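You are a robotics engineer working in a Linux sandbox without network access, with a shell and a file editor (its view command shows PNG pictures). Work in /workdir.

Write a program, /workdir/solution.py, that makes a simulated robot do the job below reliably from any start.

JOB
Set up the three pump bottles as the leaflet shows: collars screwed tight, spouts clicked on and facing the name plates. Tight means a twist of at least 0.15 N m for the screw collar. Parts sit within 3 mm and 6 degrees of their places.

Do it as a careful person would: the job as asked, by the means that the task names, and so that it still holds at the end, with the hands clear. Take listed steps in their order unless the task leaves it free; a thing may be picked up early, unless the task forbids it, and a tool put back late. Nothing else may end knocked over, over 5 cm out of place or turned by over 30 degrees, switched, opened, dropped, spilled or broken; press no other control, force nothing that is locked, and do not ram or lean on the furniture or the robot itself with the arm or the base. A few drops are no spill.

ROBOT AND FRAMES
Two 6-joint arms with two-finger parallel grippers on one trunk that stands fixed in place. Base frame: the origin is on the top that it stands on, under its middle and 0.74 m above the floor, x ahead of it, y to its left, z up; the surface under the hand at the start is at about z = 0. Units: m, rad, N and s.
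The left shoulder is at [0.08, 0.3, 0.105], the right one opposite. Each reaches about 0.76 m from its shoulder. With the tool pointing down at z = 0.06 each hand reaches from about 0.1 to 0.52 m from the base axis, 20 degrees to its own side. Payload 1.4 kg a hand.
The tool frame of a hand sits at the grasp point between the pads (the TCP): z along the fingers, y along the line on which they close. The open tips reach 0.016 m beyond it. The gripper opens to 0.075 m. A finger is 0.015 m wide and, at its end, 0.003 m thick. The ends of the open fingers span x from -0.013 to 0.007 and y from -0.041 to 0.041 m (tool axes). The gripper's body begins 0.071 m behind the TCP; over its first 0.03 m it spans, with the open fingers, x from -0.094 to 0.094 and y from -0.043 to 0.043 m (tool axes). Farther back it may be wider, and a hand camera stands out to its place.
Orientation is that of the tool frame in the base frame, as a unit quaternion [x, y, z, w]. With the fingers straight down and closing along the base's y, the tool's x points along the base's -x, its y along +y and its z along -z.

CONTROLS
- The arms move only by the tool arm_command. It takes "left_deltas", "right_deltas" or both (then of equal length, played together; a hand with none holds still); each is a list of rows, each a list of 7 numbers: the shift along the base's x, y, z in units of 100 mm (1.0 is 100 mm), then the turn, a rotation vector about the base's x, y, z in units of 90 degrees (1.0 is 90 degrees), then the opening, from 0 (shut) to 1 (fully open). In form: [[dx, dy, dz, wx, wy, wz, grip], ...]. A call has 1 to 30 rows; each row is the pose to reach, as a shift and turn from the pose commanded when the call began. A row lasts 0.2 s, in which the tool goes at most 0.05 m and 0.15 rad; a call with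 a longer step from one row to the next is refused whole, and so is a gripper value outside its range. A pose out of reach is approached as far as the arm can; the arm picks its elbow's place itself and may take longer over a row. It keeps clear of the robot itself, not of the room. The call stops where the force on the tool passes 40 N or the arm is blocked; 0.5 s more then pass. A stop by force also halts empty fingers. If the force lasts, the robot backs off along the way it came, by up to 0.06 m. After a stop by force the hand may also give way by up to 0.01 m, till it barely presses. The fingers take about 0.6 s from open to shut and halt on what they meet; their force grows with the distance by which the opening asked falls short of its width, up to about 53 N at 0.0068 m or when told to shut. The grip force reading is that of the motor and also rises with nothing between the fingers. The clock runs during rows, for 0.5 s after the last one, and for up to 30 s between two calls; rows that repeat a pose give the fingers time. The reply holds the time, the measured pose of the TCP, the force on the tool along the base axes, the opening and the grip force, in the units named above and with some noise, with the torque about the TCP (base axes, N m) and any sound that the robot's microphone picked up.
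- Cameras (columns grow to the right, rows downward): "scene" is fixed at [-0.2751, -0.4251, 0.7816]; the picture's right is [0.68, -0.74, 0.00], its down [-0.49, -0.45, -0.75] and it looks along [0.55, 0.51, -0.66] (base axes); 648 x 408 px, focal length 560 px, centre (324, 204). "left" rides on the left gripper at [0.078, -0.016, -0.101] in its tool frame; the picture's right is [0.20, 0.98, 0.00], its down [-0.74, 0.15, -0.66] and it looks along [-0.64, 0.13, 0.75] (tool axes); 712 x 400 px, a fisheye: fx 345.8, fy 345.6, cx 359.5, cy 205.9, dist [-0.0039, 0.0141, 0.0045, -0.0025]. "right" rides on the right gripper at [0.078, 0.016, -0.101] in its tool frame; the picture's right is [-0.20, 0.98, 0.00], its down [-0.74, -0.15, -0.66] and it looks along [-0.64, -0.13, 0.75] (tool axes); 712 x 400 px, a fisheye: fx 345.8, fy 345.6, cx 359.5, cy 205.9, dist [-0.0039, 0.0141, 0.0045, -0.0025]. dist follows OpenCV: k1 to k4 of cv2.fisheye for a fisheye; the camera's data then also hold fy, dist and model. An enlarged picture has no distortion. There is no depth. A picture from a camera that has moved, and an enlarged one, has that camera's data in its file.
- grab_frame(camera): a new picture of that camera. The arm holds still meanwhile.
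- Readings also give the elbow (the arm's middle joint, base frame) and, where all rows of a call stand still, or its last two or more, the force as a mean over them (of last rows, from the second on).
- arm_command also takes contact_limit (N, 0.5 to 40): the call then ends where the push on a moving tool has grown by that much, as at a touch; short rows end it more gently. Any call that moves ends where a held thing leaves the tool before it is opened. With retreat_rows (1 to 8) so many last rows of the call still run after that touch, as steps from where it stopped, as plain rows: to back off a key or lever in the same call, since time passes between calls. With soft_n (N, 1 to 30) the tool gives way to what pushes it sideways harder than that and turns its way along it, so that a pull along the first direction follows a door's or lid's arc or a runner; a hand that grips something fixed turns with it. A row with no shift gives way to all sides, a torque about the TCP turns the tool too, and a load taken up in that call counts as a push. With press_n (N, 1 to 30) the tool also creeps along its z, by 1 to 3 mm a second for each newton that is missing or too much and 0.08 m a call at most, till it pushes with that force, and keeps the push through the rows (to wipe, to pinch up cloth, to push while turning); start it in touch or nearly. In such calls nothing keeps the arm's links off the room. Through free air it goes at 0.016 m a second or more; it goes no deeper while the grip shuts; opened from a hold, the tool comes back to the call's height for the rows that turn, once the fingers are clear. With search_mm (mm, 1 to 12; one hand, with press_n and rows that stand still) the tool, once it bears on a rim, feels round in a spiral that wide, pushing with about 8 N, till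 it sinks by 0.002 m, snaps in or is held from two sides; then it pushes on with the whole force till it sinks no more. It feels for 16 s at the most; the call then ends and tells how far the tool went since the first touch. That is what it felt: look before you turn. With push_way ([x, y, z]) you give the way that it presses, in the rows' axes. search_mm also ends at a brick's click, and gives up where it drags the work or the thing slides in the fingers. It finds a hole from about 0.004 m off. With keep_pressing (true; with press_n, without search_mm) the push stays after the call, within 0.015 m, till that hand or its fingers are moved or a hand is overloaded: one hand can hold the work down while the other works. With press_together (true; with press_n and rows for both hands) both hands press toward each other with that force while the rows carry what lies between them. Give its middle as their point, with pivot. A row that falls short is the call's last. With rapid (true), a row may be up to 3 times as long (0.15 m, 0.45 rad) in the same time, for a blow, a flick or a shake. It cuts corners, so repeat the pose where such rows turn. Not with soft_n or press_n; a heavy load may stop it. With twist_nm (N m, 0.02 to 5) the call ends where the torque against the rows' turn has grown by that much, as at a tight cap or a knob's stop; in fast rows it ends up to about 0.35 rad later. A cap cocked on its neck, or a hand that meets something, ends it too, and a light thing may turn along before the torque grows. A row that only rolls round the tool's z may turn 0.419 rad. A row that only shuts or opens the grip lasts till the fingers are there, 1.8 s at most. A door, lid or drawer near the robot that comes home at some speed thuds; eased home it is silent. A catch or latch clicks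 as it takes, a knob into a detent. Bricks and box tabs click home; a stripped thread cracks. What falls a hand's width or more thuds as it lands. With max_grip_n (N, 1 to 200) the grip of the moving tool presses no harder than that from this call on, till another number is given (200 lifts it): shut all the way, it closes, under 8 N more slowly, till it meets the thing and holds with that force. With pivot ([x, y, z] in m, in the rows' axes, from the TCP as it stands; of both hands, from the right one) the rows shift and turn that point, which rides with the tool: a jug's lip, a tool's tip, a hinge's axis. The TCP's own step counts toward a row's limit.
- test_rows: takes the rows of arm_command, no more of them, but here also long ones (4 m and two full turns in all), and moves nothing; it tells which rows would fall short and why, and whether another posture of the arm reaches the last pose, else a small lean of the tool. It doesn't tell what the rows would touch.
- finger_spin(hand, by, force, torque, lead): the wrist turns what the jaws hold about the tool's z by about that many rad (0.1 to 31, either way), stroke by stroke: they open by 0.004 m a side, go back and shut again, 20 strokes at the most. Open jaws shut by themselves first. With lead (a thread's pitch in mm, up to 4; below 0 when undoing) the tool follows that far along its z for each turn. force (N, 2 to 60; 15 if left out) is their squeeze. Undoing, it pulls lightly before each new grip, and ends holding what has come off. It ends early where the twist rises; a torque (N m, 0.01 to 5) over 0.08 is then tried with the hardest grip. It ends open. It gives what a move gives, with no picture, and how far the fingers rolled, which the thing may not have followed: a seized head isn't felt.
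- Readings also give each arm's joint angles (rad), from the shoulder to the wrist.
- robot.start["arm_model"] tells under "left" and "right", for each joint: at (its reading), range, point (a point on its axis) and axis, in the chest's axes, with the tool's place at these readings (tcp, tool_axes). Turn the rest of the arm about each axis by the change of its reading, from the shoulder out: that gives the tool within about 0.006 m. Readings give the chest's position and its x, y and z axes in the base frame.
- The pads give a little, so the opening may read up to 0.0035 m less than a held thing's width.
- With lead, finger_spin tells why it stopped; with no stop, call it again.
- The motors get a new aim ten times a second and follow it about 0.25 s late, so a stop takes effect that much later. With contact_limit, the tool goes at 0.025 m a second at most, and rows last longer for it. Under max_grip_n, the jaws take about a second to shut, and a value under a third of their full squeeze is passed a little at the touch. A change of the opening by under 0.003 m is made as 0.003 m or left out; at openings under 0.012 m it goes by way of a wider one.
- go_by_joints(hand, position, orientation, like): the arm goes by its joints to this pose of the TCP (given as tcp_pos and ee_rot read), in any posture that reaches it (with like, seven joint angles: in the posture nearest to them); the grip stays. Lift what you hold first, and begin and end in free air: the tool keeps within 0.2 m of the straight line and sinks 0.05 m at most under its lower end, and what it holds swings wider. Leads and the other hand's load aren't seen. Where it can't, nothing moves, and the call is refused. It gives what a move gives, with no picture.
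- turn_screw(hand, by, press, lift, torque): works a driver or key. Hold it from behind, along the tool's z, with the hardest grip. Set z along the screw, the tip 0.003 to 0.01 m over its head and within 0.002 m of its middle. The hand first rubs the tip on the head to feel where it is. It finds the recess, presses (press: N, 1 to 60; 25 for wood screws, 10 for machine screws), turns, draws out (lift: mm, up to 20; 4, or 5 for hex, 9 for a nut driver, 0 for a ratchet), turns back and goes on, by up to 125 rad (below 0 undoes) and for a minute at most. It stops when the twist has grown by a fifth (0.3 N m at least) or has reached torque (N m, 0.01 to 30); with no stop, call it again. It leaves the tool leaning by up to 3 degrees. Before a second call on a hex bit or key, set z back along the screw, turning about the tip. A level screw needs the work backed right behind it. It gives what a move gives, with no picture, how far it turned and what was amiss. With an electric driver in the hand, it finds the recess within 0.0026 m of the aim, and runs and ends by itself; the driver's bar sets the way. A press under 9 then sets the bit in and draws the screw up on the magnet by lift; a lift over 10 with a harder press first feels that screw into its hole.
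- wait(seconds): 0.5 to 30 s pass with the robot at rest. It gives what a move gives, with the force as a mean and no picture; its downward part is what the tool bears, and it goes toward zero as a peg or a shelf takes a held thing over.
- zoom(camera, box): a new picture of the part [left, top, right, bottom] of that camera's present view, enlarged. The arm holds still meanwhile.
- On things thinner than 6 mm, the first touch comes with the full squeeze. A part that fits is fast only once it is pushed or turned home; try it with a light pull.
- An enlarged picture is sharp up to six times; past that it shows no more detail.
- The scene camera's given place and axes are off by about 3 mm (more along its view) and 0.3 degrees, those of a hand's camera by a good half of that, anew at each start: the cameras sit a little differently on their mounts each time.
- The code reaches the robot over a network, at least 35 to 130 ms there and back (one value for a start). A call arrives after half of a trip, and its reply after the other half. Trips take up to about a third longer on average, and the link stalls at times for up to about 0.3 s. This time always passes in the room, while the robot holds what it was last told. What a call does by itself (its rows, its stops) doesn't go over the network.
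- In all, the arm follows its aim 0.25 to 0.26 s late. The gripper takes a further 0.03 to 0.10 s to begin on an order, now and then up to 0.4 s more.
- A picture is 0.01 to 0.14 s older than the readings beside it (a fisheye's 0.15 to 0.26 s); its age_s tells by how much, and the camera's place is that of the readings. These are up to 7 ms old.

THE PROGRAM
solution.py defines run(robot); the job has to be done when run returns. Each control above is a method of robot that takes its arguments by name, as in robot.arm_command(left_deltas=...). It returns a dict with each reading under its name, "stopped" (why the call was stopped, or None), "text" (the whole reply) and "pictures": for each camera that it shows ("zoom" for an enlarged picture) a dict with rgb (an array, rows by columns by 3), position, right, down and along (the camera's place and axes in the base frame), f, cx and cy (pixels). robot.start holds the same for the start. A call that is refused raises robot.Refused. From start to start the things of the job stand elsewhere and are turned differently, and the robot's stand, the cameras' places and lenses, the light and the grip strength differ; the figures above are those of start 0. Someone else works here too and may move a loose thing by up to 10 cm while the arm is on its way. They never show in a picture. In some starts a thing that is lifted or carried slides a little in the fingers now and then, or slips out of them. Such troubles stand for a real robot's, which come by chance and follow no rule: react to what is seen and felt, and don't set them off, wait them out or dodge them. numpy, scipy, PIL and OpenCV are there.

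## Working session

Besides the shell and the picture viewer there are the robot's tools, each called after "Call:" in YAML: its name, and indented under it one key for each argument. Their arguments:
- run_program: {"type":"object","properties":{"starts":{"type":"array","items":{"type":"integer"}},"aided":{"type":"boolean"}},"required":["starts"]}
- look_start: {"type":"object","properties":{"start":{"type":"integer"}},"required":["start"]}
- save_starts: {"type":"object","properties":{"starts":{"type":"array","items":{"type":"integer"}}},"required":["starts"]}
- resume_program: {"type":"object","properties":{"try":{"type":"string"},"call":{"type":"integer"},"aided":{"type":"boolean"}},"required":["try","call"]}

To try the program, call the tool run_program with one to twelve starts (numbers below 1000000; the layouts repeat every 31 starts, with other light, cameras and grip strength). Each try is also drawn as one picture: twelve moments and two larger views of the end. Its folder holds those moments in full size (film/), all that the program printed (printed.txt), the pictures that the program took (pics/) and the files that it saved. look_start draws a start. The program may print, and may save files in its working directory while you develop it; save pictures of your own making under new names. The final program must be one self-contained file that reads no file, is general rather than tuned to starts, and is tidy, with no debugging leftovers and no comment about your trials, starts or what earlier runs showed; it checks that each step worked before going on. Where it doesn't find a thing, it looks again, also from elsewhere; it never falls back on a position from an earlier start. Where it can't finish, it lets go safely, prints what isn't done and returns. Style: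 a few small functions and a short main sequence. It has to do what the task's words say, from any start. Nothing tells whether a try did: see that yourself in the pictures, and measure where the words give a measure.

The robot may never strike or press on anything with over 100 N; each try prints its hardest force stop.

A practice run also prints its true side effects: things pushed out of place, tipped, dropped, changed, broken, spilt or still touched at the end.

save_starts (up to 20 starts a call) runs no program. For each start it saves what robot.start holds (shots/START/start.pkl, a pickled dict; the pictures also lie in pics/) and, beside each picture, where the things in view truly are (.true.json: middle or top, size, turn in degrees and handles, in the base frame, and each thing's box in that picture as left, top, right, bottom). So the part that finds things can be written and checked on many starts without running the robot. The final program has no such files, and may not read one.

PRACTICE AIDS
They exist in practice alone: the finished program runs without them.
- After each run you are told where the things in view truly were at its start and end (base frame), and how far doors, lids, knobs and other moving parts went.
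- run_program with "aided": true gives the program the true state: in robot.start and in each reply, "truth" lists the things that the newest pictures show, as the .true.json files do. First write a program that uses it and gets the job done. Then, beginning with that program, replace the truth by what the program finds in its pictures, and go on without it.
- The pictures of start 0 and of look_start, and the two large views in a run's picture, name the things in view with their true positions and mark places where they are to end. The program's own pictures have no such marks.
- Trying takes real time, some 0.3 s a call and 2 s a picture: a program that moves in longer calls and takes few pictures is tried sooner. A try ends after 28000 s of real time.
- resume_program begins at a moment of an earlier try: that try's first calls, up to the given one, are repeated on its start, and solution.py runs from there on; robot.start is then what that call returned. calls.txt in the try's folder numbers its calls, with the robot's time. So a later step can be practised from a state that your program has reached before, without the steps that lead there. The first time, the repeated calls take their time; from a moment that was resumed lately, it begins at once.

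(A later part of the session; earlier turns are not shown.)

```bash
cd /workdir; cat build.sh; grep -n 'note' src/*.py; cat src/i_job.py; cat src/g_motion.py
```

```text
#!/bin/bash
# build.sh experiment.py : dev build
cd /workdir; cat src/[a-z]_*.py dev.py "$@" tail.py > solution.py; python3 -m py_compile solution.py && wc -l solution.py
src/d_vision.py:40:        """Take note of what may hide things."""
src/f_world.py:102:            self.note(picture, thing, T, J, None, fit); self.note(picture, thing, T, J, slack, wide)
src/f_world.py:107:        self.note(picture, thing, T, J, None, fit)
src/f_world.py:127:        self.note(picture, self.tray, T, J, None, fit)
src/f_world.py:133:    def note(self, *a):
# ---------------------------------------------------------------- the job

class Job(Worker):
    def __init__(self, robot):
        super().__init__(robot)
        self.seated, self.tight, self.redone = {}, [], collections.Counter()

    def seat(self, shape, colour):
        y = POCKETS[colour] * MM
        if shape is BOTTLE:
            return Seat(self.tray, at(.014, y, .008), .041, [(.0257, .008, .002)])
        if shape is PLATE:
            return Seat(self.tray, at(-.037, y, .022), .027, [(.0117, .006, .001)])
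        if shape is PUMP:
            return Seat(self.seated[BOTTLE, colour], at(z=.016), .103, [(.088, .007, .004)])
        pump = self.seated[PUMP, colour]
        if shape is COLLAR:
            return Seat(pump, at(z=.083), .056, [(.026, .008, .003), (.007, .006, .001)])
        return Seat(pump, at(z=.114, yaw=heading(self.tray.seen_from(pump)()) + np.pi), .025, [(.01, .008, .001)])

    def open_pairs(self, things):
        """Each of the things that isn't seated, with the colour of each free seat that it may take."""
        shape = things[0].shape
        pairs = zip(self.by_colour(things), POCKETS) if shape in (BOTTLE, PLATE) else itertools.product(things, POCKETS)
        return [(thing, colour) for thing, colour in pairs
                if thing not in self.seated.values() and (shape, colour) not in self.seated]

    def install(self, things):
        """Seat the one of the things that is easiest to seat, and return the colour of its seat."""
        self.search(self.things)
        shape = things[0].shape

        def cost(pair):
            return self.plan(pair[0], self.seat(shape, pair[1]))[0]
        pairs = self.open_pairs(things)
        astray = [(thing, colour) for thing, colour in pairs if thing.parent not in (None, self.rack) or thing.sought is not shape]
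        thing, colour = min(astray or pairs, key=cost)
        for k in range(3):
            if np.isinf(cost((thing, colour))) or (k == 0 and shape is SPOUT and thing.parent in self.arms):
                self.regrasp(thing, self.seat(shape, colour))
        self.move(thing, self.seat(shape, colour))
        if shape is PLATE and self.lean(thing, self.seat(shape, colour)) > (1.6 + .3 * self.redone[colour]) * MM:
            self.redone[colour] += 1
            raise Trouble('the name plate leans')
        self.seated[shape, colour] = thing
        return colour

    def lean(self, plate, seat):
        """How far the plate's top is off its slot's middle.  The right arm may hide it from the scene camera."""
        plate.put(self.tray, seat.rest, np.array([1.5 * MM, .7 * MM, .2 * MM, .2 * DEG, 4 * DEG, DEG]))
        verdicts = []
        for posture in SWUNG_OUT, PARKED:
            self.travel(self.arms[1], posture)
            verdicts.append(self.look(None, plate.middle(), .06).found[plate])
        plate.put(self.tray, plate.seen_from(self.tray)(), doubt(.5, .3, .3, 1))
        if False in verdicts and True not in verdicts:
            raise Trouble('the name plate is not in its slot', plate)
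        return abs((inv(seat.rest) @ plate.rest @ at(z=.032))[0, 3])

    def recover(self, missing):
        """Get the hands into free air, and find out about what went missing."""
        for arm in self.arms:
            thing = arm.held
            if thing and arm.width > thing.shape.width - .005:
                self.relax(arm)
                self.lift(arm, thing.shape.rise)
            elif norm(arm.q - PARKED) > .2:
                if thing:
                    arm.held = None
                    self.lose(thing)
                self.grip(arm, min(max(arm.opening, arm.width + .012), OPEN))
                self.lift(arm)
                if thing:
                    return self.retrace(thing, np.r_[arm.pose()[:2, 3], .02])
        if missing and missing.known():
            self.verify(missing)

    def retrace(self, thing, below):
        """See if a dropped thing fell back to where it came from, onto the seat that it was bound for, or below."""
        for seat in filter(None, (self.origin, self.target)):
            thing.put(seat.parent, seat.rest, LOOSE)
            if self.look(self.view(self.arms, thing.halo()), thing.middle()).found[thing]:
                return
        self.lose(thing)
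        if not thing.sought.upright:
            self.examine(thing, below, .12)

    def insist(self, step, *arguments):
        """Do the step, and begin it anew after a trouble."""
        last = None
        for arm in self.arms:
            arm.refused = arm.refused[:0]
        for _ in range(8):
            try:
                if last:
                    self.recover(last.missing)
                return step(*arguments)
            except Trouble as trouble:
                print('Trouble:', trouble)
                last = trouble
        raise last

    def tighten(self, colour):
        self.search(self.things)
        self.screw(self.seated[COLLAR, colour], self.seated[BOTTLE, colour])
        self.tight.append(colour)

    def assemble(self, things):
        for _ in POCKETS:
            colour = self.insist(self.install, things)
            if things is self.collars:
                self.insist(self.tighten, colour)

    def withdraw(self):
        """Set down what is still held, and park."""
        for arm in self.arms:
            if arm.held:
                self.move(arm.held, min(self.spare_seats(arm.held), key=lambda seat: self.plan(arm.held, seat)[0]))
        for arm in self.arms:
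            self.park(arm)

    def let_go(self):
        """The last resort: lower what is held till it touches, and open the hand."""
        for arm in self.arms:
            if arm.held:
                with contextlib.suppress(Trouble):
                    self.glide(arm, arm.pose(), raised(arm.pose(), -arm.held.pose()[2, 3]), speed=.2, contact_limit=20)
                with contextlib.suppress(Trouble):
                    self.grip(arm, arm.held.shape.gape)
                    self.lift(arm)

    def report(self):
        undone = [f'{things[0].name} ({colour})' for things in self.kinds for colour in POCKETS
                  if (things[0].shape, colour) not in self.seated]
        undone += [f'tightening ({colour})' for colour in POCKETS if colour not in self.tight]
        print('Not done: ' + ', '.join(undone) if undone else 'The three pump bottles are set up.')


def run(robot):
    job = Job(robot)
    try:
        job.discover(job.shoot())
        job.unfold()
        job.insist(job.survey)
        for things in job.kinds:
            job.assemble(things)
    except Trouble as trouble:
        print('Giving up:', trouble)
    try:
        job.insist(job.withdraw)
    except Trouble:
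        job.let_go()
    job.report()
# ---------------------------------------------------------------- moving without touching

PARKED, SWUNG_OUT = np.array([[-1, -.3, 1.7, 1.2, np.pi / 2, 0], [-1.4, .5, .8, 1.2, np.pi / 2, 0]])
BACK, BERTH, ROOM, ABOVE_ALL = .045, .013, .026, .27


class Mover(World):
    snapped = False

    def take_in(self, reply):
        self.reply = reply
        self.snapped |= 'snap' in reply['text']
        for arm in self.arms:
            arm.read(reply)

    def jump(self, arm):
        """Go to the parking place by the joints, which also makes the commanded pose known."""
        T = arm.fk(PARKED)
        orientation = Rotation.from_matrix(T[:3, :3]).as_quat().tolist()
        self.take_in(self.ask('go_by_joints', hand=arm.name, position=T[:3, 3].tolist(), orientation=orientation))
        arm.command, arm.adrift = PARKED, False

    def unfold(self):
        """Both hands rise out of their start, open and park."""
        rows = np.c_[np.linspace(.125, 1, 8)[:, None] ** [1, 1, 1, 1, 2, 1] * [0, 0, 1.3, 0, -.4, 0], np.ones(8)].tolist()
        self.take_in(self.ask('arm_command', left_deltas=rows, right_deltas=rows))
        for arm in self.arms:
            self.jump(arm)

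    def send(self, arm, commands, **options):
        """Play joint commands, one to a row."""
        for part in np.array_split(commands, (len(commands) + 29) // 30):
            start, T = arm.fk(arm.command), arm.fk(part)
            turns = twist(T @ inv(start))[:, 3:] / (90 * DEG)
            rows = np.c_[(T - start)[:, :3, 3] * 10, turns, np.full(len(part), arm.opening / OPEN)].tolist()
            self.take_in(self.ask('arm_command', **{arm.name + '_deltas': rows}, **options))
            arm.command = part[-1]
            if self.reply['stopped'] or 'out of reach' in self.reply['text']:
                arm.command, arm.adrift = arm.q, True
            if self.reply['stopped']:
                raise Trouble(self.reply['stopped'])
            if "the robot's body" in self.reply['text']:
                arm.refused = np.vstack([arm.refused, part[-1]])
                if norm((T[-1] - arm.read_pose)[:3, 3]) > .012:
                    raise Trouble('too near to the robot itself')

    def drive(self, arm, path, speed=.85, push=0, **options):
        """Make the readings follow a closely spaced path, at one speed or one for each piece.

        Pictures are older than their readings, so the last rows let the arm come to rest."""
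        strides, commands = arm.strides(path) / speed, path + arm.lags(path) + arm.give(path, push)
        count = int(strides.sum()) + 3
        pace = np.cumsum(np.minimum(np.arange(count) + 1, count - np.arange(count)).clip(0, 3))
        commands = np.vstack([arm.command, resampled(commands, strides, pace / pace[-1]).clip(*arm.range.T)])
        for _ in range(4):
            long = np.flatnonzero(arm.strides(commands) > .98)
            commands = np.insert(commands, long + 1, (commands[long] + commands[long + 1]) / 2, 0)
        self.send(arm, np.vstack([commands[1:]] + [commands[-1]] * 3), **options)

    def glide(self, arm, *poses, speed=.4, **options):
        """Bring the tool truly along straight lines through the poses, the first of which is near."""
        tools = line(poses)
        path = arm.joints_for(tools)
        if arm.margin(path).min() < 0:
            raise Trouble('out of reach')
        path = arm.joints_for(tools, arm.lags(np.vstack([np.linspace(arm.q, path[0], 8), path]))[8:])
        self.drive(arm, np.vstack([np.linspace(arm.q, path[0], 8), path]), speed, **options)

    def lift(self, arm, height=BACK):
        """Raise the tool straight up, by that much or as far as the arm can and need."""
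        tools = raised(arm.pose(), np.linspace(0, height, 21))
        reachable = np.cumprod((arm.margin(arm.joints_for(tools)) > .5 * DEG) & (tools[:, 2, 3] < ABOVE_ALL)).sum()
        if reachable > 1:
            self.glide(arm, tools[0], tools[reachable - 1], speed=.3)

    def nudge(self, arm, step, rows=3):
        """Turn some joints a little, and leave the others stuck where they are."""
        way, rest, friction = np.sign(step), arm.q + arm.give(arm.q), arm.friction(arm.q)
        lag = arm.command - rest
        lag = np.where(step, way * (way * lag).clip(friction, 1.5 * friction), lag * [1, 1, .4, .4, .4, .4])
        goal = (rest + step + lag).clip(*arm.range.T)
        self.send(arm, arm.command + np.linspace(0, 1 + 2 / rows, rows + 3)[1:, None].clip(0, 1) * (goal - arm.command))

    def settle(self, arm, goal, tip, tolerance, hover=0):
        """Bring a frame that rides with the tool to an upright goal, or that high over it on the shoulder's arc.

        Each joint that moves stops a little at random, so as few as will do are nudged.  True if none was."""
        for nudges in range(6):
            tools = arm.true_links(arm.q + 1e-5 * np.eye(7, 6, -1), arm.command - arm.q)[-1]
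            errors = twist(inv(goal) @ tools @ tip)
            arc = (errors[2] - errors[0]) / (errors[2, 2] - errors[0, 2]) * [1, 1, 0, 1, 1, 1]
            errors = (errors - errors[:, 2:3] * arc - [0, 0, hover, 0, 0, 0]) / tolerance
            J = (errors[1:] - errors[0]).T / 1e-5 * np.array(list(itertools.product([0, 1], repeat=6)))[:, None]
            steps = -np.linalg.pinv(J) @ errors[0] * J.any(1)
            left = ((errors[0] + (J @ steps[..., None])[..., 0]) ** 2).sum(1) + ((J * SCATTER) ** 2).sum((1, 2))
            left += 2 * J.any((1, 2)) + (steps ** 2).sum(1) / (2 * DEG) ** 2
            best = np.where(arm.margin(arm.q + steps) > 0, left, np.inf).argmin()
            if best == 0:
                break
            self.nudge(arm, steps[best])
        return nudges == 0

    def sink(self, arm, depth):
        """Lower the tool with the shoulder alone, which keeps it on a known arc."""
        self.nudge(arm, -depth / arm.jacobian(arm.q)[2, 1] * np.eye(6)[1], 6)

    def relax(self, arm):
        """Stop pressing on anything."""
        command = arm.q + arm.lags(arm.q[None])[0] + arm.give(arm.q)
        if norm(command - arm.command) > .5 * DEG:
            self.send(arm, np.linspace(arm.command, command, 5)[1:])

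    def press(self, arm, push):
        """Push down with that force."""
        goal = arm.q + arm.give(arm.q, push)
        self.send(arm, arm.command + np.linspace(0, 1.5, 7)[1:, None].clip(0, 1) * (goal - arm.command))

    def grip(self, arm, opening, force=60):
        self.relax(arm)
        arm.opening = opening
        self.send(arm, arm.command[None], max_grip_n=force)

    def obstacles(self, arm, *without):
        limbs = self.arms[arm is self.arms[0]].balls(PARKED, OPEN)[:40]
        return self.solids(arm.held, *without) + [(pose(ball[:3]), ball[[3, 3, 3, 3]]) for ball in limbs]

    def crowding(self, arm, q, width, solids, room, load=()):
        """For each posture, how far things intrude on the room wanted around the arm, and the least gap.

        Also how far the hand is outside the berth that the robot keeps from its own body."""
        balls = arm.balls(q, width, load)
        own, moving, hand = balls[..., None, :7:2, :], balls[..., 5:, :], balls[..., 17:, :]
        gap = np.minimum(gaps(moving, solids), moving[..., 2] - moving[..., 3])
        to_own = (norm(hand[..., None, :3] - own[..., :3], axis=-1) - own[..., 3]).min(-1) - hand[..., 3]
        gap[..., 12:] = np.minimum(gap[..., 12:], to_own)
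        size = moving[..., 3].clip(0, .02)
        return ((np.maximum(1 - gap / (room + size), 0) ** 2).sum(-1), (gap - .2 * size).min(-1),
                np.minimum(to_own, gaps(hand, self.body)).min(-1) - BERTH)

    def park(self, arm):
        if arm.adrift:
            self.pass_to(arm, PARKED + [.1, .1, 0, 0, 0, 0])
            self.jump(arm)
        elif norm(arm.q - PARKED) > .2:
            self.pass_to(arm, PARKED)

    def travel(self, arm, goal):
        """Go to a posture, with the other arm parked."""
        self.park(self.arms[arm is self.arms[0]])
        if arm.adrift:
            self.park(arm)
        self.pass_to(arm, goal)

    def pass_to(self, arm, goal):
        """Follow the best route to a posture.  A fast arm cuts corners, so it slows down where there is little room."""
        path, gap = self.route(arm, goal)
        self.drive(arm, path, (minimum_filter1d(gap[1:], 7).repeat(3) / .045).clip(.22, .5 if arm.held else .85))
        if norm((arm.fk(goal) - arm.read_pose)[:3, 3]) > .025 and not arm.adrift:
            raise Trouble('something is in the way')

    def judge(self, arm, paths, lengths):
        """For each path: its cost, how much room it lacks, and the least gap around the arm at every third point.

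        The gap is to widen soon after the start and to narrow late.  What is carried is best kept low and upright."""
        load = [placed(arm.held.seen_from(arm)(), arm.held.shape.balls)] if arm.held else []
        crowd, gap, berth = self.crowding(arm, paths[:, ::3], max(arm.width, arm.opening), self.obstacles(arm), .018, load)
        tools = arm.fk(paths[:, ::3])
        wanted = [gap[:, [end]] + .4 * norm((tools - tools[:, [end]])[..., :3, 3], axis=-1) for end in (0, -1)]
        lack = (np.min(wanted, 0).clip(None, ROOM) - gap).max(1) + 3 * np.maximum(.01 - berth, 0).mean(1)
        costs = lengths * (1 + 2 * crowd.mean(1)) + 400 * lack + 1000 * np.maximum(.003 - gap.min(1), 0)
        if arm.held:
            places = tools @ arm.held.seen_from(arm)()
            costs += (25 * places[..., 2, 3] + 4 * norm(places[..., :2, 2], axis=-1)).mean(1)
        return costs, lack, gap

    def route(self, arm, goal):
        """The best of many paths to a posture, each by way of two others, and the gaps along it."""
        lifts = np.array(list(itertools.product([0, .1, .25, .5], repeat=2)))[..., None]
        arches, options = np.array([arm.q, goal]) + np.vstack([lifts * [0, -1, 0, k, 0, 0] for k in (0, 1)]), []
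        for spread in 0, .2, .1, .05, .35, .2, .1, .05, .5, .2, .1, .05:
            centres = [options[0][4]] * 16 if 0 < spread < .3 else arches
            vias = self.rng.normal(centres, spread).clip(*(arm.range + [.03, -.03]).T)
            routes = [np.array([arm.q, *pair, goal]) for pair in vias]
            lengths = norm(np.diff(routes, axis=1) * [1.5, 1.5, 1.5, 1, 1, .7], axis=2)
            paths = np.array([resampled(*both, np.linspace(0, 1, 91)) for both in zip(routes, lengths)])
            options = sorted([*options, *zip(*self.judge(arm, paths, lengths.sum(1)), paths, vias)], key=lambda option: option[0])
            _, lack, gap, path, _ = options[0]
            if lack < .003 and (spread == .05 or not (spread or arm.held)):
                break
        if gap.min() < min(gap[0], 0) - .004:
            raise Trouble('no clear way')
        return path, gap

    def view(self, arms, points, used=()):
        """Send one of the arms to where its camera sees the points best, away from used views.  Returns that arm."""
        options = []
        for arm in arms:
            low = .22 if self.home is not None and self.lost()[:1] in ([self.tray], [self.rack]) else .16
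            reach, swing, height, roll, tilt = self.rng.uniform([.1, -2, low, -1.5, -.3], [.5, 2, .3, 1.5, .7], (3000, 5)).T
            q = arm.ik(at(*arm.points[0, :2], yaw=swing) @ at(reach, 0, height) @ pointing(roll, tilt))
            q, lens = q[arm.margin(q) > .1], self.lenses[arm.name]
            views = inv(arm.true_links(q, 0)[-1] @ arm.camera.rest)
            spots = apply(views, thinned(points, 200))
            worth = np.minimum(1, .35 / norm(spots, axis=-1)) ** 2 * (abs(lens.project(spots) - [356, 160]) < [290, 130]).all(-1)
            for view in used:
                worth *= np.minimum(1, norm((views @ inv(view))[:, None, :3, 3], axis=-1) / .2) ** 2
            ranked = np.argsort(-worth.sum(1))[:120]
            ranked = ranked[self.crowding(arm, q[ranked], OPEN, self.obstacles(arm), .02)[1] > .04]
            for k in ranked[:30]:
                lens.block(views[k], self.solids(), arm.balls(q[k], OPEN))
                options.append(((worth[k] * lens.sees(spots[k])).sum(), arm, q[k]))
        _, arm, q = max(options, key=lambda option: option[0])
        self.travel(arm, q)
        return arm

    def ease(self, arm, thing, tools, rise, least=0):
        """The cost of gripping or releasing the thing at each tool pose; infinite where the arm can't."""
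        q = arm.joints_for(raised(tools[..., None, :, :], np.array([0, .2, .5, 1]) * max(rise, BACK)))
        margin, costs = arm.margin(q).min(-1), np.full(tools.shape[:-2], np.inf)
        good = (margin > 3 * DEG) & (abs(q[..., :1, :] - arm.refused).max(-1) > .1).all(-1)
        if good.any():
            solids, sight = self.obstacles(arm, thing), np.linspace(.3, 1, 8)[:, None] * np.r_[arm.camera.rest[:3, 3], 0]
            crowd, gap, berth = self.crowding(arm, q[good], thing.shape.gape, solids, .006)
            tilt, reach = np.arccos(-tools[good, 2, 2].clip(-1, 1)), norm(tools[good, :2, 3] - arm.points[0, :2], axis=-1)
            costs[good] = np.where(gap.min(-1) > least, .3 * crowd.sum(-1) + 2 * tilt ** 2 + 4 * reach ** 2
                                   + 2 * np.maximum(1 - margin[good] / .25, 0) ** 2
                                   + 3 * np.maximum(1 - berth.min(-1) / .01, 0) ** 2
                                   + 4 * (gaps(placed(tools[good], sight), solids).min(-1) < .005), np.inf)
        return costs
```

```bash
cd /workdir; cat dev.py; cat x20.py; cat tail.py
```

```text
# ---- dev harness
import pickle, time, traceback, os, faulthandler, sys
T_BEGIN = time.time()
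def watchdog(seconds=150):
    sys.stdout.flush(); faulthandler.dump_traceback_later(seconds, exit=True, file=sys.__stderr__)
    if time.time() - T_BEGIN > 5400: raise SystemExit('dev time limit')
np.set_printoptions(precision=2, suppress=True, linewidth=200)
U6 = np.array([MM] * 3 + [DEG] * 3)
class Spy:
    first, log, twists = True, [], []
    def __init__(s, robot): s.r, s.start, s.Refused, s.n, s.truth, s.t = robot, robot.start, robot.Refused, 0, [], 0
    def __getattr__(s, name):
        def call(**k):
            watchdog(1500 if s.first else 300); s.first = False; s.n += 1; r = getattr(s.r, name)(**k); watchdog(); s.t = r.get('time', s.t)
            if r.get('pictures') and 'truth' in r: s.truth = r['truth']
            if 'twist_nm' in k: h = 'left' if 'left_deltas' in k else 'right'; s.twisted = r[h + '_ft_torque'][2], r[h + '_gripper_force']; s.twists.append(s.twisted[0])
            s.log.append((s.n, name, k, {a: b for a, b in r.items() if a not in ('pictures', 'text')}))
            extra = [l for l in r['text'].split('\n') if not l.startswith(('time', 'stops so far', 'left_', 'right_', 'chest', 'left joints allow', 'right joints allow'))]
            if extra and name not in ('zoom', 'grab_frame'): print(f'   [{s.n} {name}]', ' | '.join(extra)[:400])
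            return r
        return call
_init = Trouble.__init__
def _trace(s, *a): Trouble.where = [f'{f.name}:{f.lineno}' for f in traceback.extract_stack()][-9:-1:2]; _init(s, *a)
Trouble.__init__ = _trace; Trouble.where = None
class Dev(Job):
    notes = []
    def say(s, *a):
        print(f'{s.robot.n:4d} {s.robot.t:6.1f}', *[(x / U6).round(1) if isinstance(x, np.ndarray) and x.shape == (6,) else x for x in a])
    def note(s, picture, thing, T, J, slack, fit):
        if fit: s.notes.append((thing, fit, slack is not None))
    def look(s, arm=None, point=None, radius=.07, slacks={}):
        s.notes.clear(); T0 = arm.pose() if arm else None
        held = arm and arm.held; H0 = held and held.seen_from(arm)() @ held.shape.centre
        p = super().look(arm, point, radius, slacks)
        if held:
            d = twist(inv(H0) @ held.seen_from(arm)() @ held.shape.centre)
            if norm(d[:3]) > .003 or norm(d[3:]) > 4 * DEG: s.say('  SLID', held.name, d, s.truly(held))
        print(f'{s.robot.n:4d}   look', arm.name[0] if arm else 's', 'w' if point is None else 'z', (twist(inv(T0) @ arm.pose()) / U6).round(1) if arm else '',
              ' '.join(f"{'~' * wide}{t.name[:2]}{f.agreement*100:.0f}{'' if p.found.get(t) else '?' if p.found.get(t) is None else '!'}" for t, f, wide in s.notes))
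        s.overlay(p); return p
    def overlay(s, p):
        I = p.data['rgb'][..., ::-1].copy()
        for th in (p.arm.fingers if p.arm else []) + s.known():
            T = inv(p.pose()) @ th.pose()
            if not p.inside(apply(T, th.shape.edges[::7, :3])).any(): continue
            s.block_view(p, th); E, _ = p.visible(th.shape, T, 150)
            for u in (p.outline(E, T)[0] if len(E) else []): cv2.circle(I, tuple(int(x) for x in (u * 8).round()), 6, (0, 255, 0), -1, cv2.LINE_AA, 3)
        cv2.imwrite(f'o{s.robot.n:04d}.jpg', I)
    def identify(s, arm, point):
        n = len(s.lost()); before = s.lost(); super().identify(arm, point)
        s.say('identify', (point / MM).round(), [t.name for t in before if t.rest is not None])
    def pick(s, arm, thing, g):
        s.say('PICK', thing.name, (thing.pose()[:3, 3] / MM).round(), arm.name, 'tilt', round(np.arccos(-g[2, 2].clip(-1, 1)) / DEG), 'cpu', round(time.process_time()))
        super().pick(arm, thing, g)
    def clasp(s, arm, thing, grasp, force):
        try: super().clasp(arm, thing, grasp, force)
        finally: s.say('  clasp', twist(inv(thing.pose() @ grasp) @ arm.pose()), f'w {arm.width / MM:.1f}')
    def line_up(s, arm, seat, rim, tolerance, offset):
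        super().line_up(arm, seat, rim, tolerance, offset); s.say('  lined', np.array([offset.real, offset.imag]).round(4) / MM, twist(inv(seat.pose(rim)) @ arm.held.pose()), s.truly(arm.held))
    def enter(s, arm, seat, rim, depth, play):
        try: super().enter(arm, seat, rim, depth, play)
        finally: s.say('  entered', twist(inv(seat.pose(rim)) @ arm.held.pose()), s.truly(arm.held))
    def lower(s, arm, seat):
        try: super().lower(arm, seat)
        finally: s.say('  lowered', twist(inv(seat.pose()) @ arm.held.pose()), s.felt(arm))
    def press(s, arm, push):
        super().press(arm, push); s.say('  press', push, s.felt(arm))
    def release(s, arm, seat):
        thing = arm.held
        try: super().release(arm, seat)
        finally:
            if thing.known(): s.say('  SITS', thing.name, twist(inv(seat.pose()) @ thing.pose()), s.truly(thing))
    def stroke(s, arm, collar, grasp, span):
        s.robot.twists = []; t = super().stroke(arm, collar, grasp, span)
        s.say('  stroke', arm.name[0], round(span / DEG), t, 'Tz', np.array(s.robot.twists), f'left {(collar.rest[2, 3] - SCREWED) / PITCH / DEG:.0f} gap {(collar.seen_from(collar.parent)()[2, 3] - SCREWED) / MM:.1f} grip {s.robot.twisted[1]:.0f}', s.truly(collar)); return t
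    def truly(s, th):
        c = th.middle()
        ts = [t for t in s.robot.truth if th.name.split()[-1] in t['name']]
        if not ts: return ''
        t = min(ts, key=lambda t: norm(np.array(t['centre']) - c))
        return f"| TRUE {(np.array(t['centre']) / MM).round()} foot {t['foot_top_z'][0] * 1e3:.0f} yaw {t['yaw']:.0f} tilt {t['tilt']} est {(c / MM).round()[:2]}"
    def insist(s, step, *a):
        s.say('STEP', step.__name__); r = super().insist(step, *a); s.save(str(s.robot.n)); return r
    def recover(s, missing):
        s.say('  RECOVER', Trouble.where); s.odd(); super().recover(missing)
    def lean(s, plate, seat):
        r = super().lean(plate, seat); s.say('  LEAN', round(r / MM, 1), twist(inv(seat.rest) @ plate.rest), s.truly(plate)); return r
    def retrace(s, thing, below):
        super().retrace(thing, below); s.say('  RETRACED', thing.name, thing.known()); s.odd()
    def verify(s, thing):
        s.say('  VERIFY', thing.name, thing.misses, s.truly(thing)); super().verify(thing); s.say('  VERIFIED', thing.known())
    def route(s, arm, goal):
        t = time.process_time(); path, gap = super().route(arm, goal); lack = s.judge(arm, path[None], 1)[1][0]
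        if lack > .005: s.say('  TIGHT ROUTE', round(lack / MM), f'{time.process_time() - t:.1f}s', ' '.join(f'{g / MM:.0f}' for g in gap.clip(-.009, .099)))
        return path, gap
    def report(s):
        super().report(); s.finish()
    def odd(s):
        for t in s.robot.truth:
            ths = [th for th in s.known() if th.name.split()[-1].replace('tray', 'caddy') == t['name'].split()[-1] and th is not s.leaflet and th is not s.rack]
            if not ths: continue
            c = np.array(t['centre']); d = min(norm(th.middle()[:2] - c[:2]) for th in ths)
            if d > (.025 if 'spout' in t['name'] else .008) or t['tilt'] > 12: print('       ODD', t['name'], (c / MM).round(), f"foot {t['foot_top_z'][0] * 1e3:.0f} yaw {t['yaw']:.0f} tilt {t['tilt']} off {d * 1e3:.0f}")
    def compare(s, names=''):
        for t in s.robot.truth:
            c = np.array(t['centre'])
            th = min(s.known(), key=lambda th: norm(th.pose()[:2, 3] - c[:2]) + .05 * (th.name.split()[-1] not in t['name']))
            if th.name.split()[-1] in t['name'] and names in t['name'] and (c[2] > .03 or names not in ('spout', 'collar')): print('      true', t['name'], (c / MM).round(), t['foot_top_z'], 'yaw', t['yaw'], 'tilt', t['tilt'], '| est', twist(th.pose()) / U6)
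    def save(s, name):
        r, s.robot = s.robot, None; frames = [None] + s.things + s.arms
        st = dict(home=s.home, seated={(next(i for i, t in enumerate(s.things) if t.shape is k[0]), k[1]): s.things.index(v) for k, v in s.seated.items()}, tight=s.tight, start=r.start, x=s.belief.x, P=s.belief.P, white={k: l.white for k, l in s.lenses.items()},
                  things=[(next(i for i, f in enumerate(frames) if f is t.parent), t.rest, t.tints) for t in s.things],
                  arms=[(a.q, a.command, a.adrift, a.opening, a.width, a.read_pose, next(i for i, f in enumerate(frames) if f is a.held), [f.rest for f in a.fingers]) for a in s.arms])
        s.robot = r; pickle.dump(st, open(f'ck_{name}.pkl', 'wb')); s.say('CHECKPOINT', name)
    @classmethod
    def load(cls, robot, path, n=0):
        st = pickle.load(open(path, 'rb')); spy = Spy(robot); spy.start = st['start']; spy.n = n; s = cls(spy); frames = [None] + s.things + s.arms
        s.belief.x, s.belief.P = st['x'], st['P']
        for k, w in st['white'].items(): s.lenses[k].white = w
        for t, (i, rest, tints) in zip(s.things, st['things']): t.parent, t.rest, t.tints = frames[i], rest, tints
        for a, (a.q, a.command, a.adrift, a.opening, a.width, a.read_pose, i, fr) in zip(s.arms, st['arms']):
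            a.held = frames[i]
            for f, r in zip(a.fingers, fr): f.rest = r
        s.home, s.tight = st.get('home', s.tray.pose()), st.get('tight', [])
        s.seated = {(s.things[i].shape, c): s.things[v] for (i, c), v in st['seated'].items()}; return s
    def felt(s, arm):
        r = s.reply; w = np.r_[r.get(arm.name + '_mean force', r[arm.name + '_ft_force']), r[arm.name + '_ft_torque']]
        return f"lag {((arm.command - arm.q) / DEG).round(1)} F {w[:3].round()} w {arm.width / MM:.1f}"
    def finish(s):
        s.robot.grab_frame(camera='scene'); pickle.dump(s.robot.log, open('log.pkl', 'wb'))
        for t in s.robot.truth:
            if any(k in t['name'] for k in ('bottle', 'pump', 'collar', 'plate')): print('FINAL', t['name'], (np.array(t['centre']) / MM).round(), f"foot {t['foot_top_z'][0] * 1e3:.0f} yaw {t['yaw']:.0f} tilt {t['tilt']}")
        s.say('END', 'cpu', round(time.process_time()), 'real', round(time.time() - T_BEGIN))
_rec = World.reconcile
def _reconcile(shots, shape, T):
    m, T2 = _rec(shots, shape, T); Dev.recs.append((m, T2, shape)); return m, T2
Dev.recs = []; Dev.reconcile = staticmethod(_reconcile)
def _examine(s, thing, point, *a):
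    s.recs.clear(); s.say('EXAMINE', thing.name, (point / MM).round()); Job_.examine(s, thing, point, *a)
    for m, T, sh in sorted(s.recs, key=lambda r: -r[0])[:4]: print(f'      merit {m:.2f} centre', (apply(T, np.array([[0, 0, .052 if sh.width > .04 else .062]]))[0] / MM).round(), 'tilt', round(np.arccos(T[2, 2].clip(-1, 1)) / DEG), 'heading', round(np.arctan2(T[1, 2], T[0, 2]) / DEG))
    if thing.known(): s.say('  FOUND', s.truly(thing))
def _stopover(s, thing, seat):
    t = time.process_time(); r = Job_.stopover(s, thing, seat); s.say('STOPOVER', twist(r.pose()), 'cost', round(s.plan(thing, r)[0], 1), round(s.plan(thing, seat, r)[0], 1), 'cpu', round(time.process_time() - t)); return r
Job_ = Dev.__mro__[1]; Dev.examine, Dev.stopover = _examine, _stopover
def _pass(s, arm, goal):
    try: Job_.pass_to(s, arm, goal)
    finally:
        e = norm((arm.fk(goal) - arm.read_pose)[:3, 3])
        if e > .012: s.say('  ARRIVED OFF', round(e / MM), arm.name)
Dev.pass_to = _pass
_job = run
Job = Dev
def run(robot):
    try: _job(Spy(robot))
    except Exception:
        traceback.print_exc(file=sys.stdout); pickle.dump(Spy.log, open('log.pkl', 'wb'))
    print('-' + ' ' * 3000 + '-')
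_run = run
def run(robot):
    watchdog()
    try: _run(robot)
    finally: faulthandler.cancel_dump_traceback_later()
```

```bash
cd /workdir; cp -r src old/src_047; cat src/f_world.py
```

```text
# ---------------------------------------------------------------- what is where

TINTS = {'blue': (-.25, .27), 'cream': (.08, -.16), 'red': (.65, -.15)}
ON_TABLE, SURPRISE = doubt(8, .05, .05, 5), doubt(4, 4, .8, .8)
PUSHED, NUDGED, SLID = doubt(8, .5, .1, 8), doubt(1, 1, 4, 2), doubt(3, 12, 6, 4)


class Trouble(Exception):
    """A step did not work, maybe since a thing is missing."""

    def __init__(self, text, missing=None):
        super().__init__(text)
        self.missing = missing


class World:
    def __init__(self, robot):
        self.robot, self.belief, self.rng = robot, Belief(), np.random.default_rng(0)
        self.arms = [Arm(self.belief, robot.start, name) for name in ('left', 'right')]
        self.scene = Frame(self.belief, None, camera_pose(robot.start['pictures']['scene']), doubt(3, 5, .3, .3))
        self.lenses = {name: Picture(data) for name, data in robot.start['pictures'].items()}
        self.tray, self.rack, self.leaflet = self.things = [
            Thing(self.belief, name, shape) for name, shape in (('tray', TRAY), ('rack', RACK), ('leaflet', LEAFLET))]
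        self.bottles, self.pumps, self.collars, self.spouts, self.plates = self.kinds = [
            [Thing(self.belief, name, shape) for _ in POCKETS] for name, shape in
            (('bottle', BOTTLE), ('pump', PUMP), ('collar', COLLAR), ('spout', SPOUT), ('name plate', PLATE))]
        self.things += sum(self.kinds, [])
        self.body, self.home = POLE + [(at(*arm.points[0, :2]) @ place, size) for arm in self.arms for place, size in FOOT], None
        for pump, hole, plate, slot in zip(self.pumps, RACK_HOLES, self.plates, RACK_SLOTS):
            pump.put(self.rack, hole, doubt(.7, .3, .5, 0))
            plate.put(self.rack, slot, doubt(.6, .3, .3, 1))

    def ask(self, control, **arguments):
        try:
            return getattr(self.robot, control)(**arguments)
        except self.robot.Refused as refusal:
            raise Trouble(f'{control} was refused: {refusal}')

    def known(self):
        return [thing for thing in self.things if thing.known()]

    def lost(self):
        return [thing for thing in self.things if thing.rest is None]

    def lose(self, thing):
        """Forget where the thing is.  It will be sought together with all that it bears."""
        load = [(other.seen_from(thing)(), other.shape) for other in self.known() if other.base() is thing]
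        thing.sought = thing.shape.fallen or thing.shape
        if len(load) > 1:
            thing.sought = Shape([turned(T, shape.edges) for T, shape in load],
                                 [(T @ place, size) for T, shape in load for place, size in shape.solids],
                                 thing.shape.middle / MM, heading(thing.pose()) / DEG + np.arange(-40, 41, 4))
        thing.rest = thing.parent = None

    def solids(self, *without):
        solids = self.body + [solid for thing in self.known() if thing not in without for solid in thing.solids()]
        return solids + [(self.home @ place, size) for place, size in NEIGHBOURS if self.home is not None]

    def region(self):
        """Low and high corner of the table's part where the things of the job may be."""
        return np.array([[.05, -.55], [.55, .45]]) if self.home is None else TABLE + self.home[:2, 3]

    def shoot(self, arm=None, point=None, radius=.05):
        """A picture from an arm's camera or the scene's, enlarged around a point if one is given."""
        name, camera = (arm.name, arm.camera) if arm else ('scene', self.scene)
        lens = self.lenses[name]
        if point is None:
            data = self.ask('grab_frame', camera=name)['pictures'][name]
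        else:
            spot = apply(inv(camera.pose()), point[None])
            half = np.clip(radius * lens.f / norm(spot), 60 if arm else 34, 195) * np.array([1 if arm else 1.588, 1])
            centre = lens.project(spot)[0].clip(half, lens.size - half)
            data = self.ask('zoom', camera=name, box=np.r_[centre - half, centre + half].tolist())['pictures']['zoom']
        picture = Picture(data)
        aim = inv((arm.read_pose if arm else np.eye(4)) @ camera.rest) @ camera_pose(data)
        picture.arm, picture.pose = arm, lambda X=None: camera.pose(X) @ aim
        self.block_view(picture)
        table = apply(inv(picture.pose()), lattice(self.region(), .015))
        table = table[picture.sees(table)]
        if point is None and len(table) > 300:
            lens.white = np.median(picture.tints(table), 0)
        picture.white = lens.white
        return picture

    def block_view(self, picture, thing=None):
        balls = np.vstack([arm.balls(arm.q, arm.width) for arm in self.arms if thing not in arm.fingers])
        picture.block(inv(picture.pose()), self.solids(thing), balls)

    def measure(self, picture, thing, slack=None):
        """Fit the thing and take that in if it agrees.  True, False, or None where too little of it shows.

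        With slack, it may lie that much farther off if it agrees clearly better there; a held thing hardly rises."""
        if not picture.inside(apply(thing.seen_from(picture)(), thing.shape.edges[::7, :3])).any():
            return None
        T, J = self.belief.linear(thing.seen_from(picture))
        self.block_view(picture, thing)
        visible, S = partial(picture.visible, thing.shape), J @ self.belief.P @ J.T
        fit = picture.fit(visible, T, S)
        if slack is not None and fit and fit.agreement < .87:
            slack = slack * (thing.shape.seen if fit.agreement > .62 else 1)
            wide = picture.fit(visible, T, S + J[:, thing.block] * slack ** 2 @ J[:, thing.block].T)
            self.note(picture, thing, T, J, None, fit); self.note(picture, thing, T, J, slack, wide)
            if (wide and wide.agreement > max(.6, min(fit.agreement + .25, fit.agreement / 2 + .52)) and wide.shown > .7 * fit.shown
                    and (thing.parent not in self.arms or wide.twist[2] < .008)):
                thing.loosen(slack)
                fit = wide
        self.note(picture, thing, T, J, None, fit)
        if fit is None or fit.agreement < .5:
            return False if fit and fit.shown > .4 else None
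        self.belief.fuse(J, fit.H, fit.b)
        if fit.shown > .4 and np.any(picture.white) and thing.shape in (BOTTLE, PLATE):
            thing.tints.append(np.median(picture.tints(apply(thing.seen_from(picture)(), thing.shape.balls[:, :3])), 0))
        return True

    def align(self, picture):
        """Find a hand camera's pose from all things at once, which is safer than from any one."""
        arm, edges = picture.arm, []
        for thing in self.known():
            if thing not in (arm.held, self.leaflet):
                self.block_view(picture, thing)
                seen, _ = picture.visible(thing.shape, thing.seen_from(picture)(), 100)
                edges.append(turned(thing.seen_from(self.tray)(), seen))
        edges = np.vstack(edges)
        T, J = self.belief.linear(self.tray.seen_from(picture))
        S, slack = J @ self.belief.P @ J.T, J[:, arm.wobble] * SURPRISE
        fit = picture.fit(lambda T: (edges[picture.inside(apply(T, edges[:, :3]))], 1), T, S + slack @ slack.T)
        self.note(picture, self.tray, T, J, None, fit)
        if fit and fit.agreement > .55:
            if fit.twist @ np.linalg.solve(np.eye(6) + fit.H @ S, fit.H @ fit.twist) > 30:
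                self.belief.fade(arm.wobble, 1, SURPRISE)
            self.belief.fuse(J, fit.H, fit.b)

    def note(self, *a):
        pass

    def look(self, arm=None, point=None, radius=.07, slacks={}):
        """Refine everything from a new picture, which keeps for each thing whether it was there."""
        picture = self.shoot(arm, point, radius)
        if arm and point is None and self.tray.known():
            self.align(picture)
        things = (arm.fingers if arm else []) + [thing for thing in self.known() if thing is not self.leaflet]
        slacks = ({self.tray: PUSHED, self.rack: PUSHED} if point is None else {arm and arm.held: SLID}) | slacks
        picture.found = {thing: self.measure(picture, thing, slacks.get(thing)) for thing in things}
        for thing, verdict in picture.found.items():
            thing.misses = 0 if verdict else thing.misses + (verdict is False)
        return picture

    def candidates(self, picture, shape, region):
        """Free places where the picture shows the shape, as (merit, pose), best first."""
        self.block_view(picture)
        view, ranked, solids = inv(picture.pose()), [], self.solids(None if shape.upright else self.tray)
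        for T in picture.scan(shape, view, region):
            J = self.belief.linear(lambda X: inv(picture.pose(X)) @ T)[1] * (self.home is None)
            fit = picture.fit(partial(picture.visible, shape), view @ T, J @ self.belief.P @ J.T + shape.loose)
            if fit and fit.shown > .4 and (shape is LEAFLET or gaps(placed(T, shape.balls), solids).min() > -.008):
                twist_found = fit.twist * ([1, 1, 0, 0, 0, 1] if shape.upright else 1)
                ranked.append((fit.agreement * min(1, fit.shown + .3), T @ moved(twist_found)))
        return sorted(ranked, key=lambda candidate: -candidate[0])

    def identify(self, arm, point):
        """Take an enlarged picture of the place and see which of the lost parts is there."""
        picture, best = self.shoot(arm, point, .06), (.7, None, None)
        for thing in {thing.shape: thing for thing in self.lost() if isinstance(thing.shape, Part)}.values():
            for agreement, T in self.candidates(picture, thing.shape, point[:2] + [[-.02], [.02]])[:1]:
                best = (agreement, T, thing) if agreement > best[0] else best
        if best[2]:
            best[2].tints = []
            best[2].put(None, best[1], ON_TABLE)
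            self.measure(picture, best[2])

    def discover(self, picture):
        """Search the picture for all that is lost, the big things first."""
        for thing, needed in (self.tray, .76), (self.rack, .8), (self.leaflet, .62):
            if not thing.known() and (thing is self.tray or self.tray.known()):
                region = self.home[:2, 3] + [[.12, -.15], [.26, .15]] if thing is self.leaflet else self.region()
                for merit, T in self.candidates(picture, thing.sought, region)[:1]:
                    if merit > (needed if thing.sought is thing.shape else .6):
                        thing.put(None, T, ON_TABLE)
                        self.measure(picture, thing)
                        self.home = T if self.home is None else self.home
        for shape in BOTTLE, COLLAR, SPOUT:
            def wanted():
                return all(isinstance(thing.shape, Part) for thing in self.lost()) and shape in [thing.shape for thing in self.lost()]
            for merit, T in self.candidates(picture, shape, self.region()) if wanted() else []:
                if merit > .45 and wanted() and gaps(placed(T, shape.balls), self.solids()).min() > -.008:
                    self.identify(picture.arm, apply(T, shape.middle[None])[0])

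    def traces(self, picture, thing, region):
        """Candidates for a fallen thing, by its colour if it has one."""
        return self.candidates(picture.around(np.median(thing.tints, 0)) if thing.tints else picture, thing.sought, region)

    @staticmethod
    def reconcile(shots, shape, T):
        """Fit a guess to each of the pictures in turn, twice.  Returns how well it then agrees, and the pose."""
        S, merits = shape.loose, []
        for picture, view in shots * 2:
            fit = picture.fit(partial(picture.visible, shape), view @ T, S)
            merits.append(fit.agreement * min(1, fit.shown + .5) if fit else 0)
            if fit:
                T, S = T @ moved(fit.twist), inv(inv(S) + fit.H) + np.diag(doubt(1.2, 1.2, .3, .3) ** 2)
        return np.mean(merits[len(shots):]), T

    def covered(self, picture, points):
        """Where a small part would have shown whole in the picture."""
        self.block_view(picture)
        view = inv(picture.pose())
        near = norm(apply(view, points), axis=1) < 2 * picture.pose()[2, 3]
        return near & np.all([picture.sees(apply(view, points + .012 * side)) for side in FACES[:16:4]], 0)

    @staticmethod
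    def by_colour(things):
        """The three things in the order of the pockets."""
        return min(itertools.permutations(things), key=lambda order: sum(
            norm(np.median(thing.tints, 0) - TINTS[colour]) ** 2 for colour, thing in zip(POCKETS, order) if thing.tints))
```

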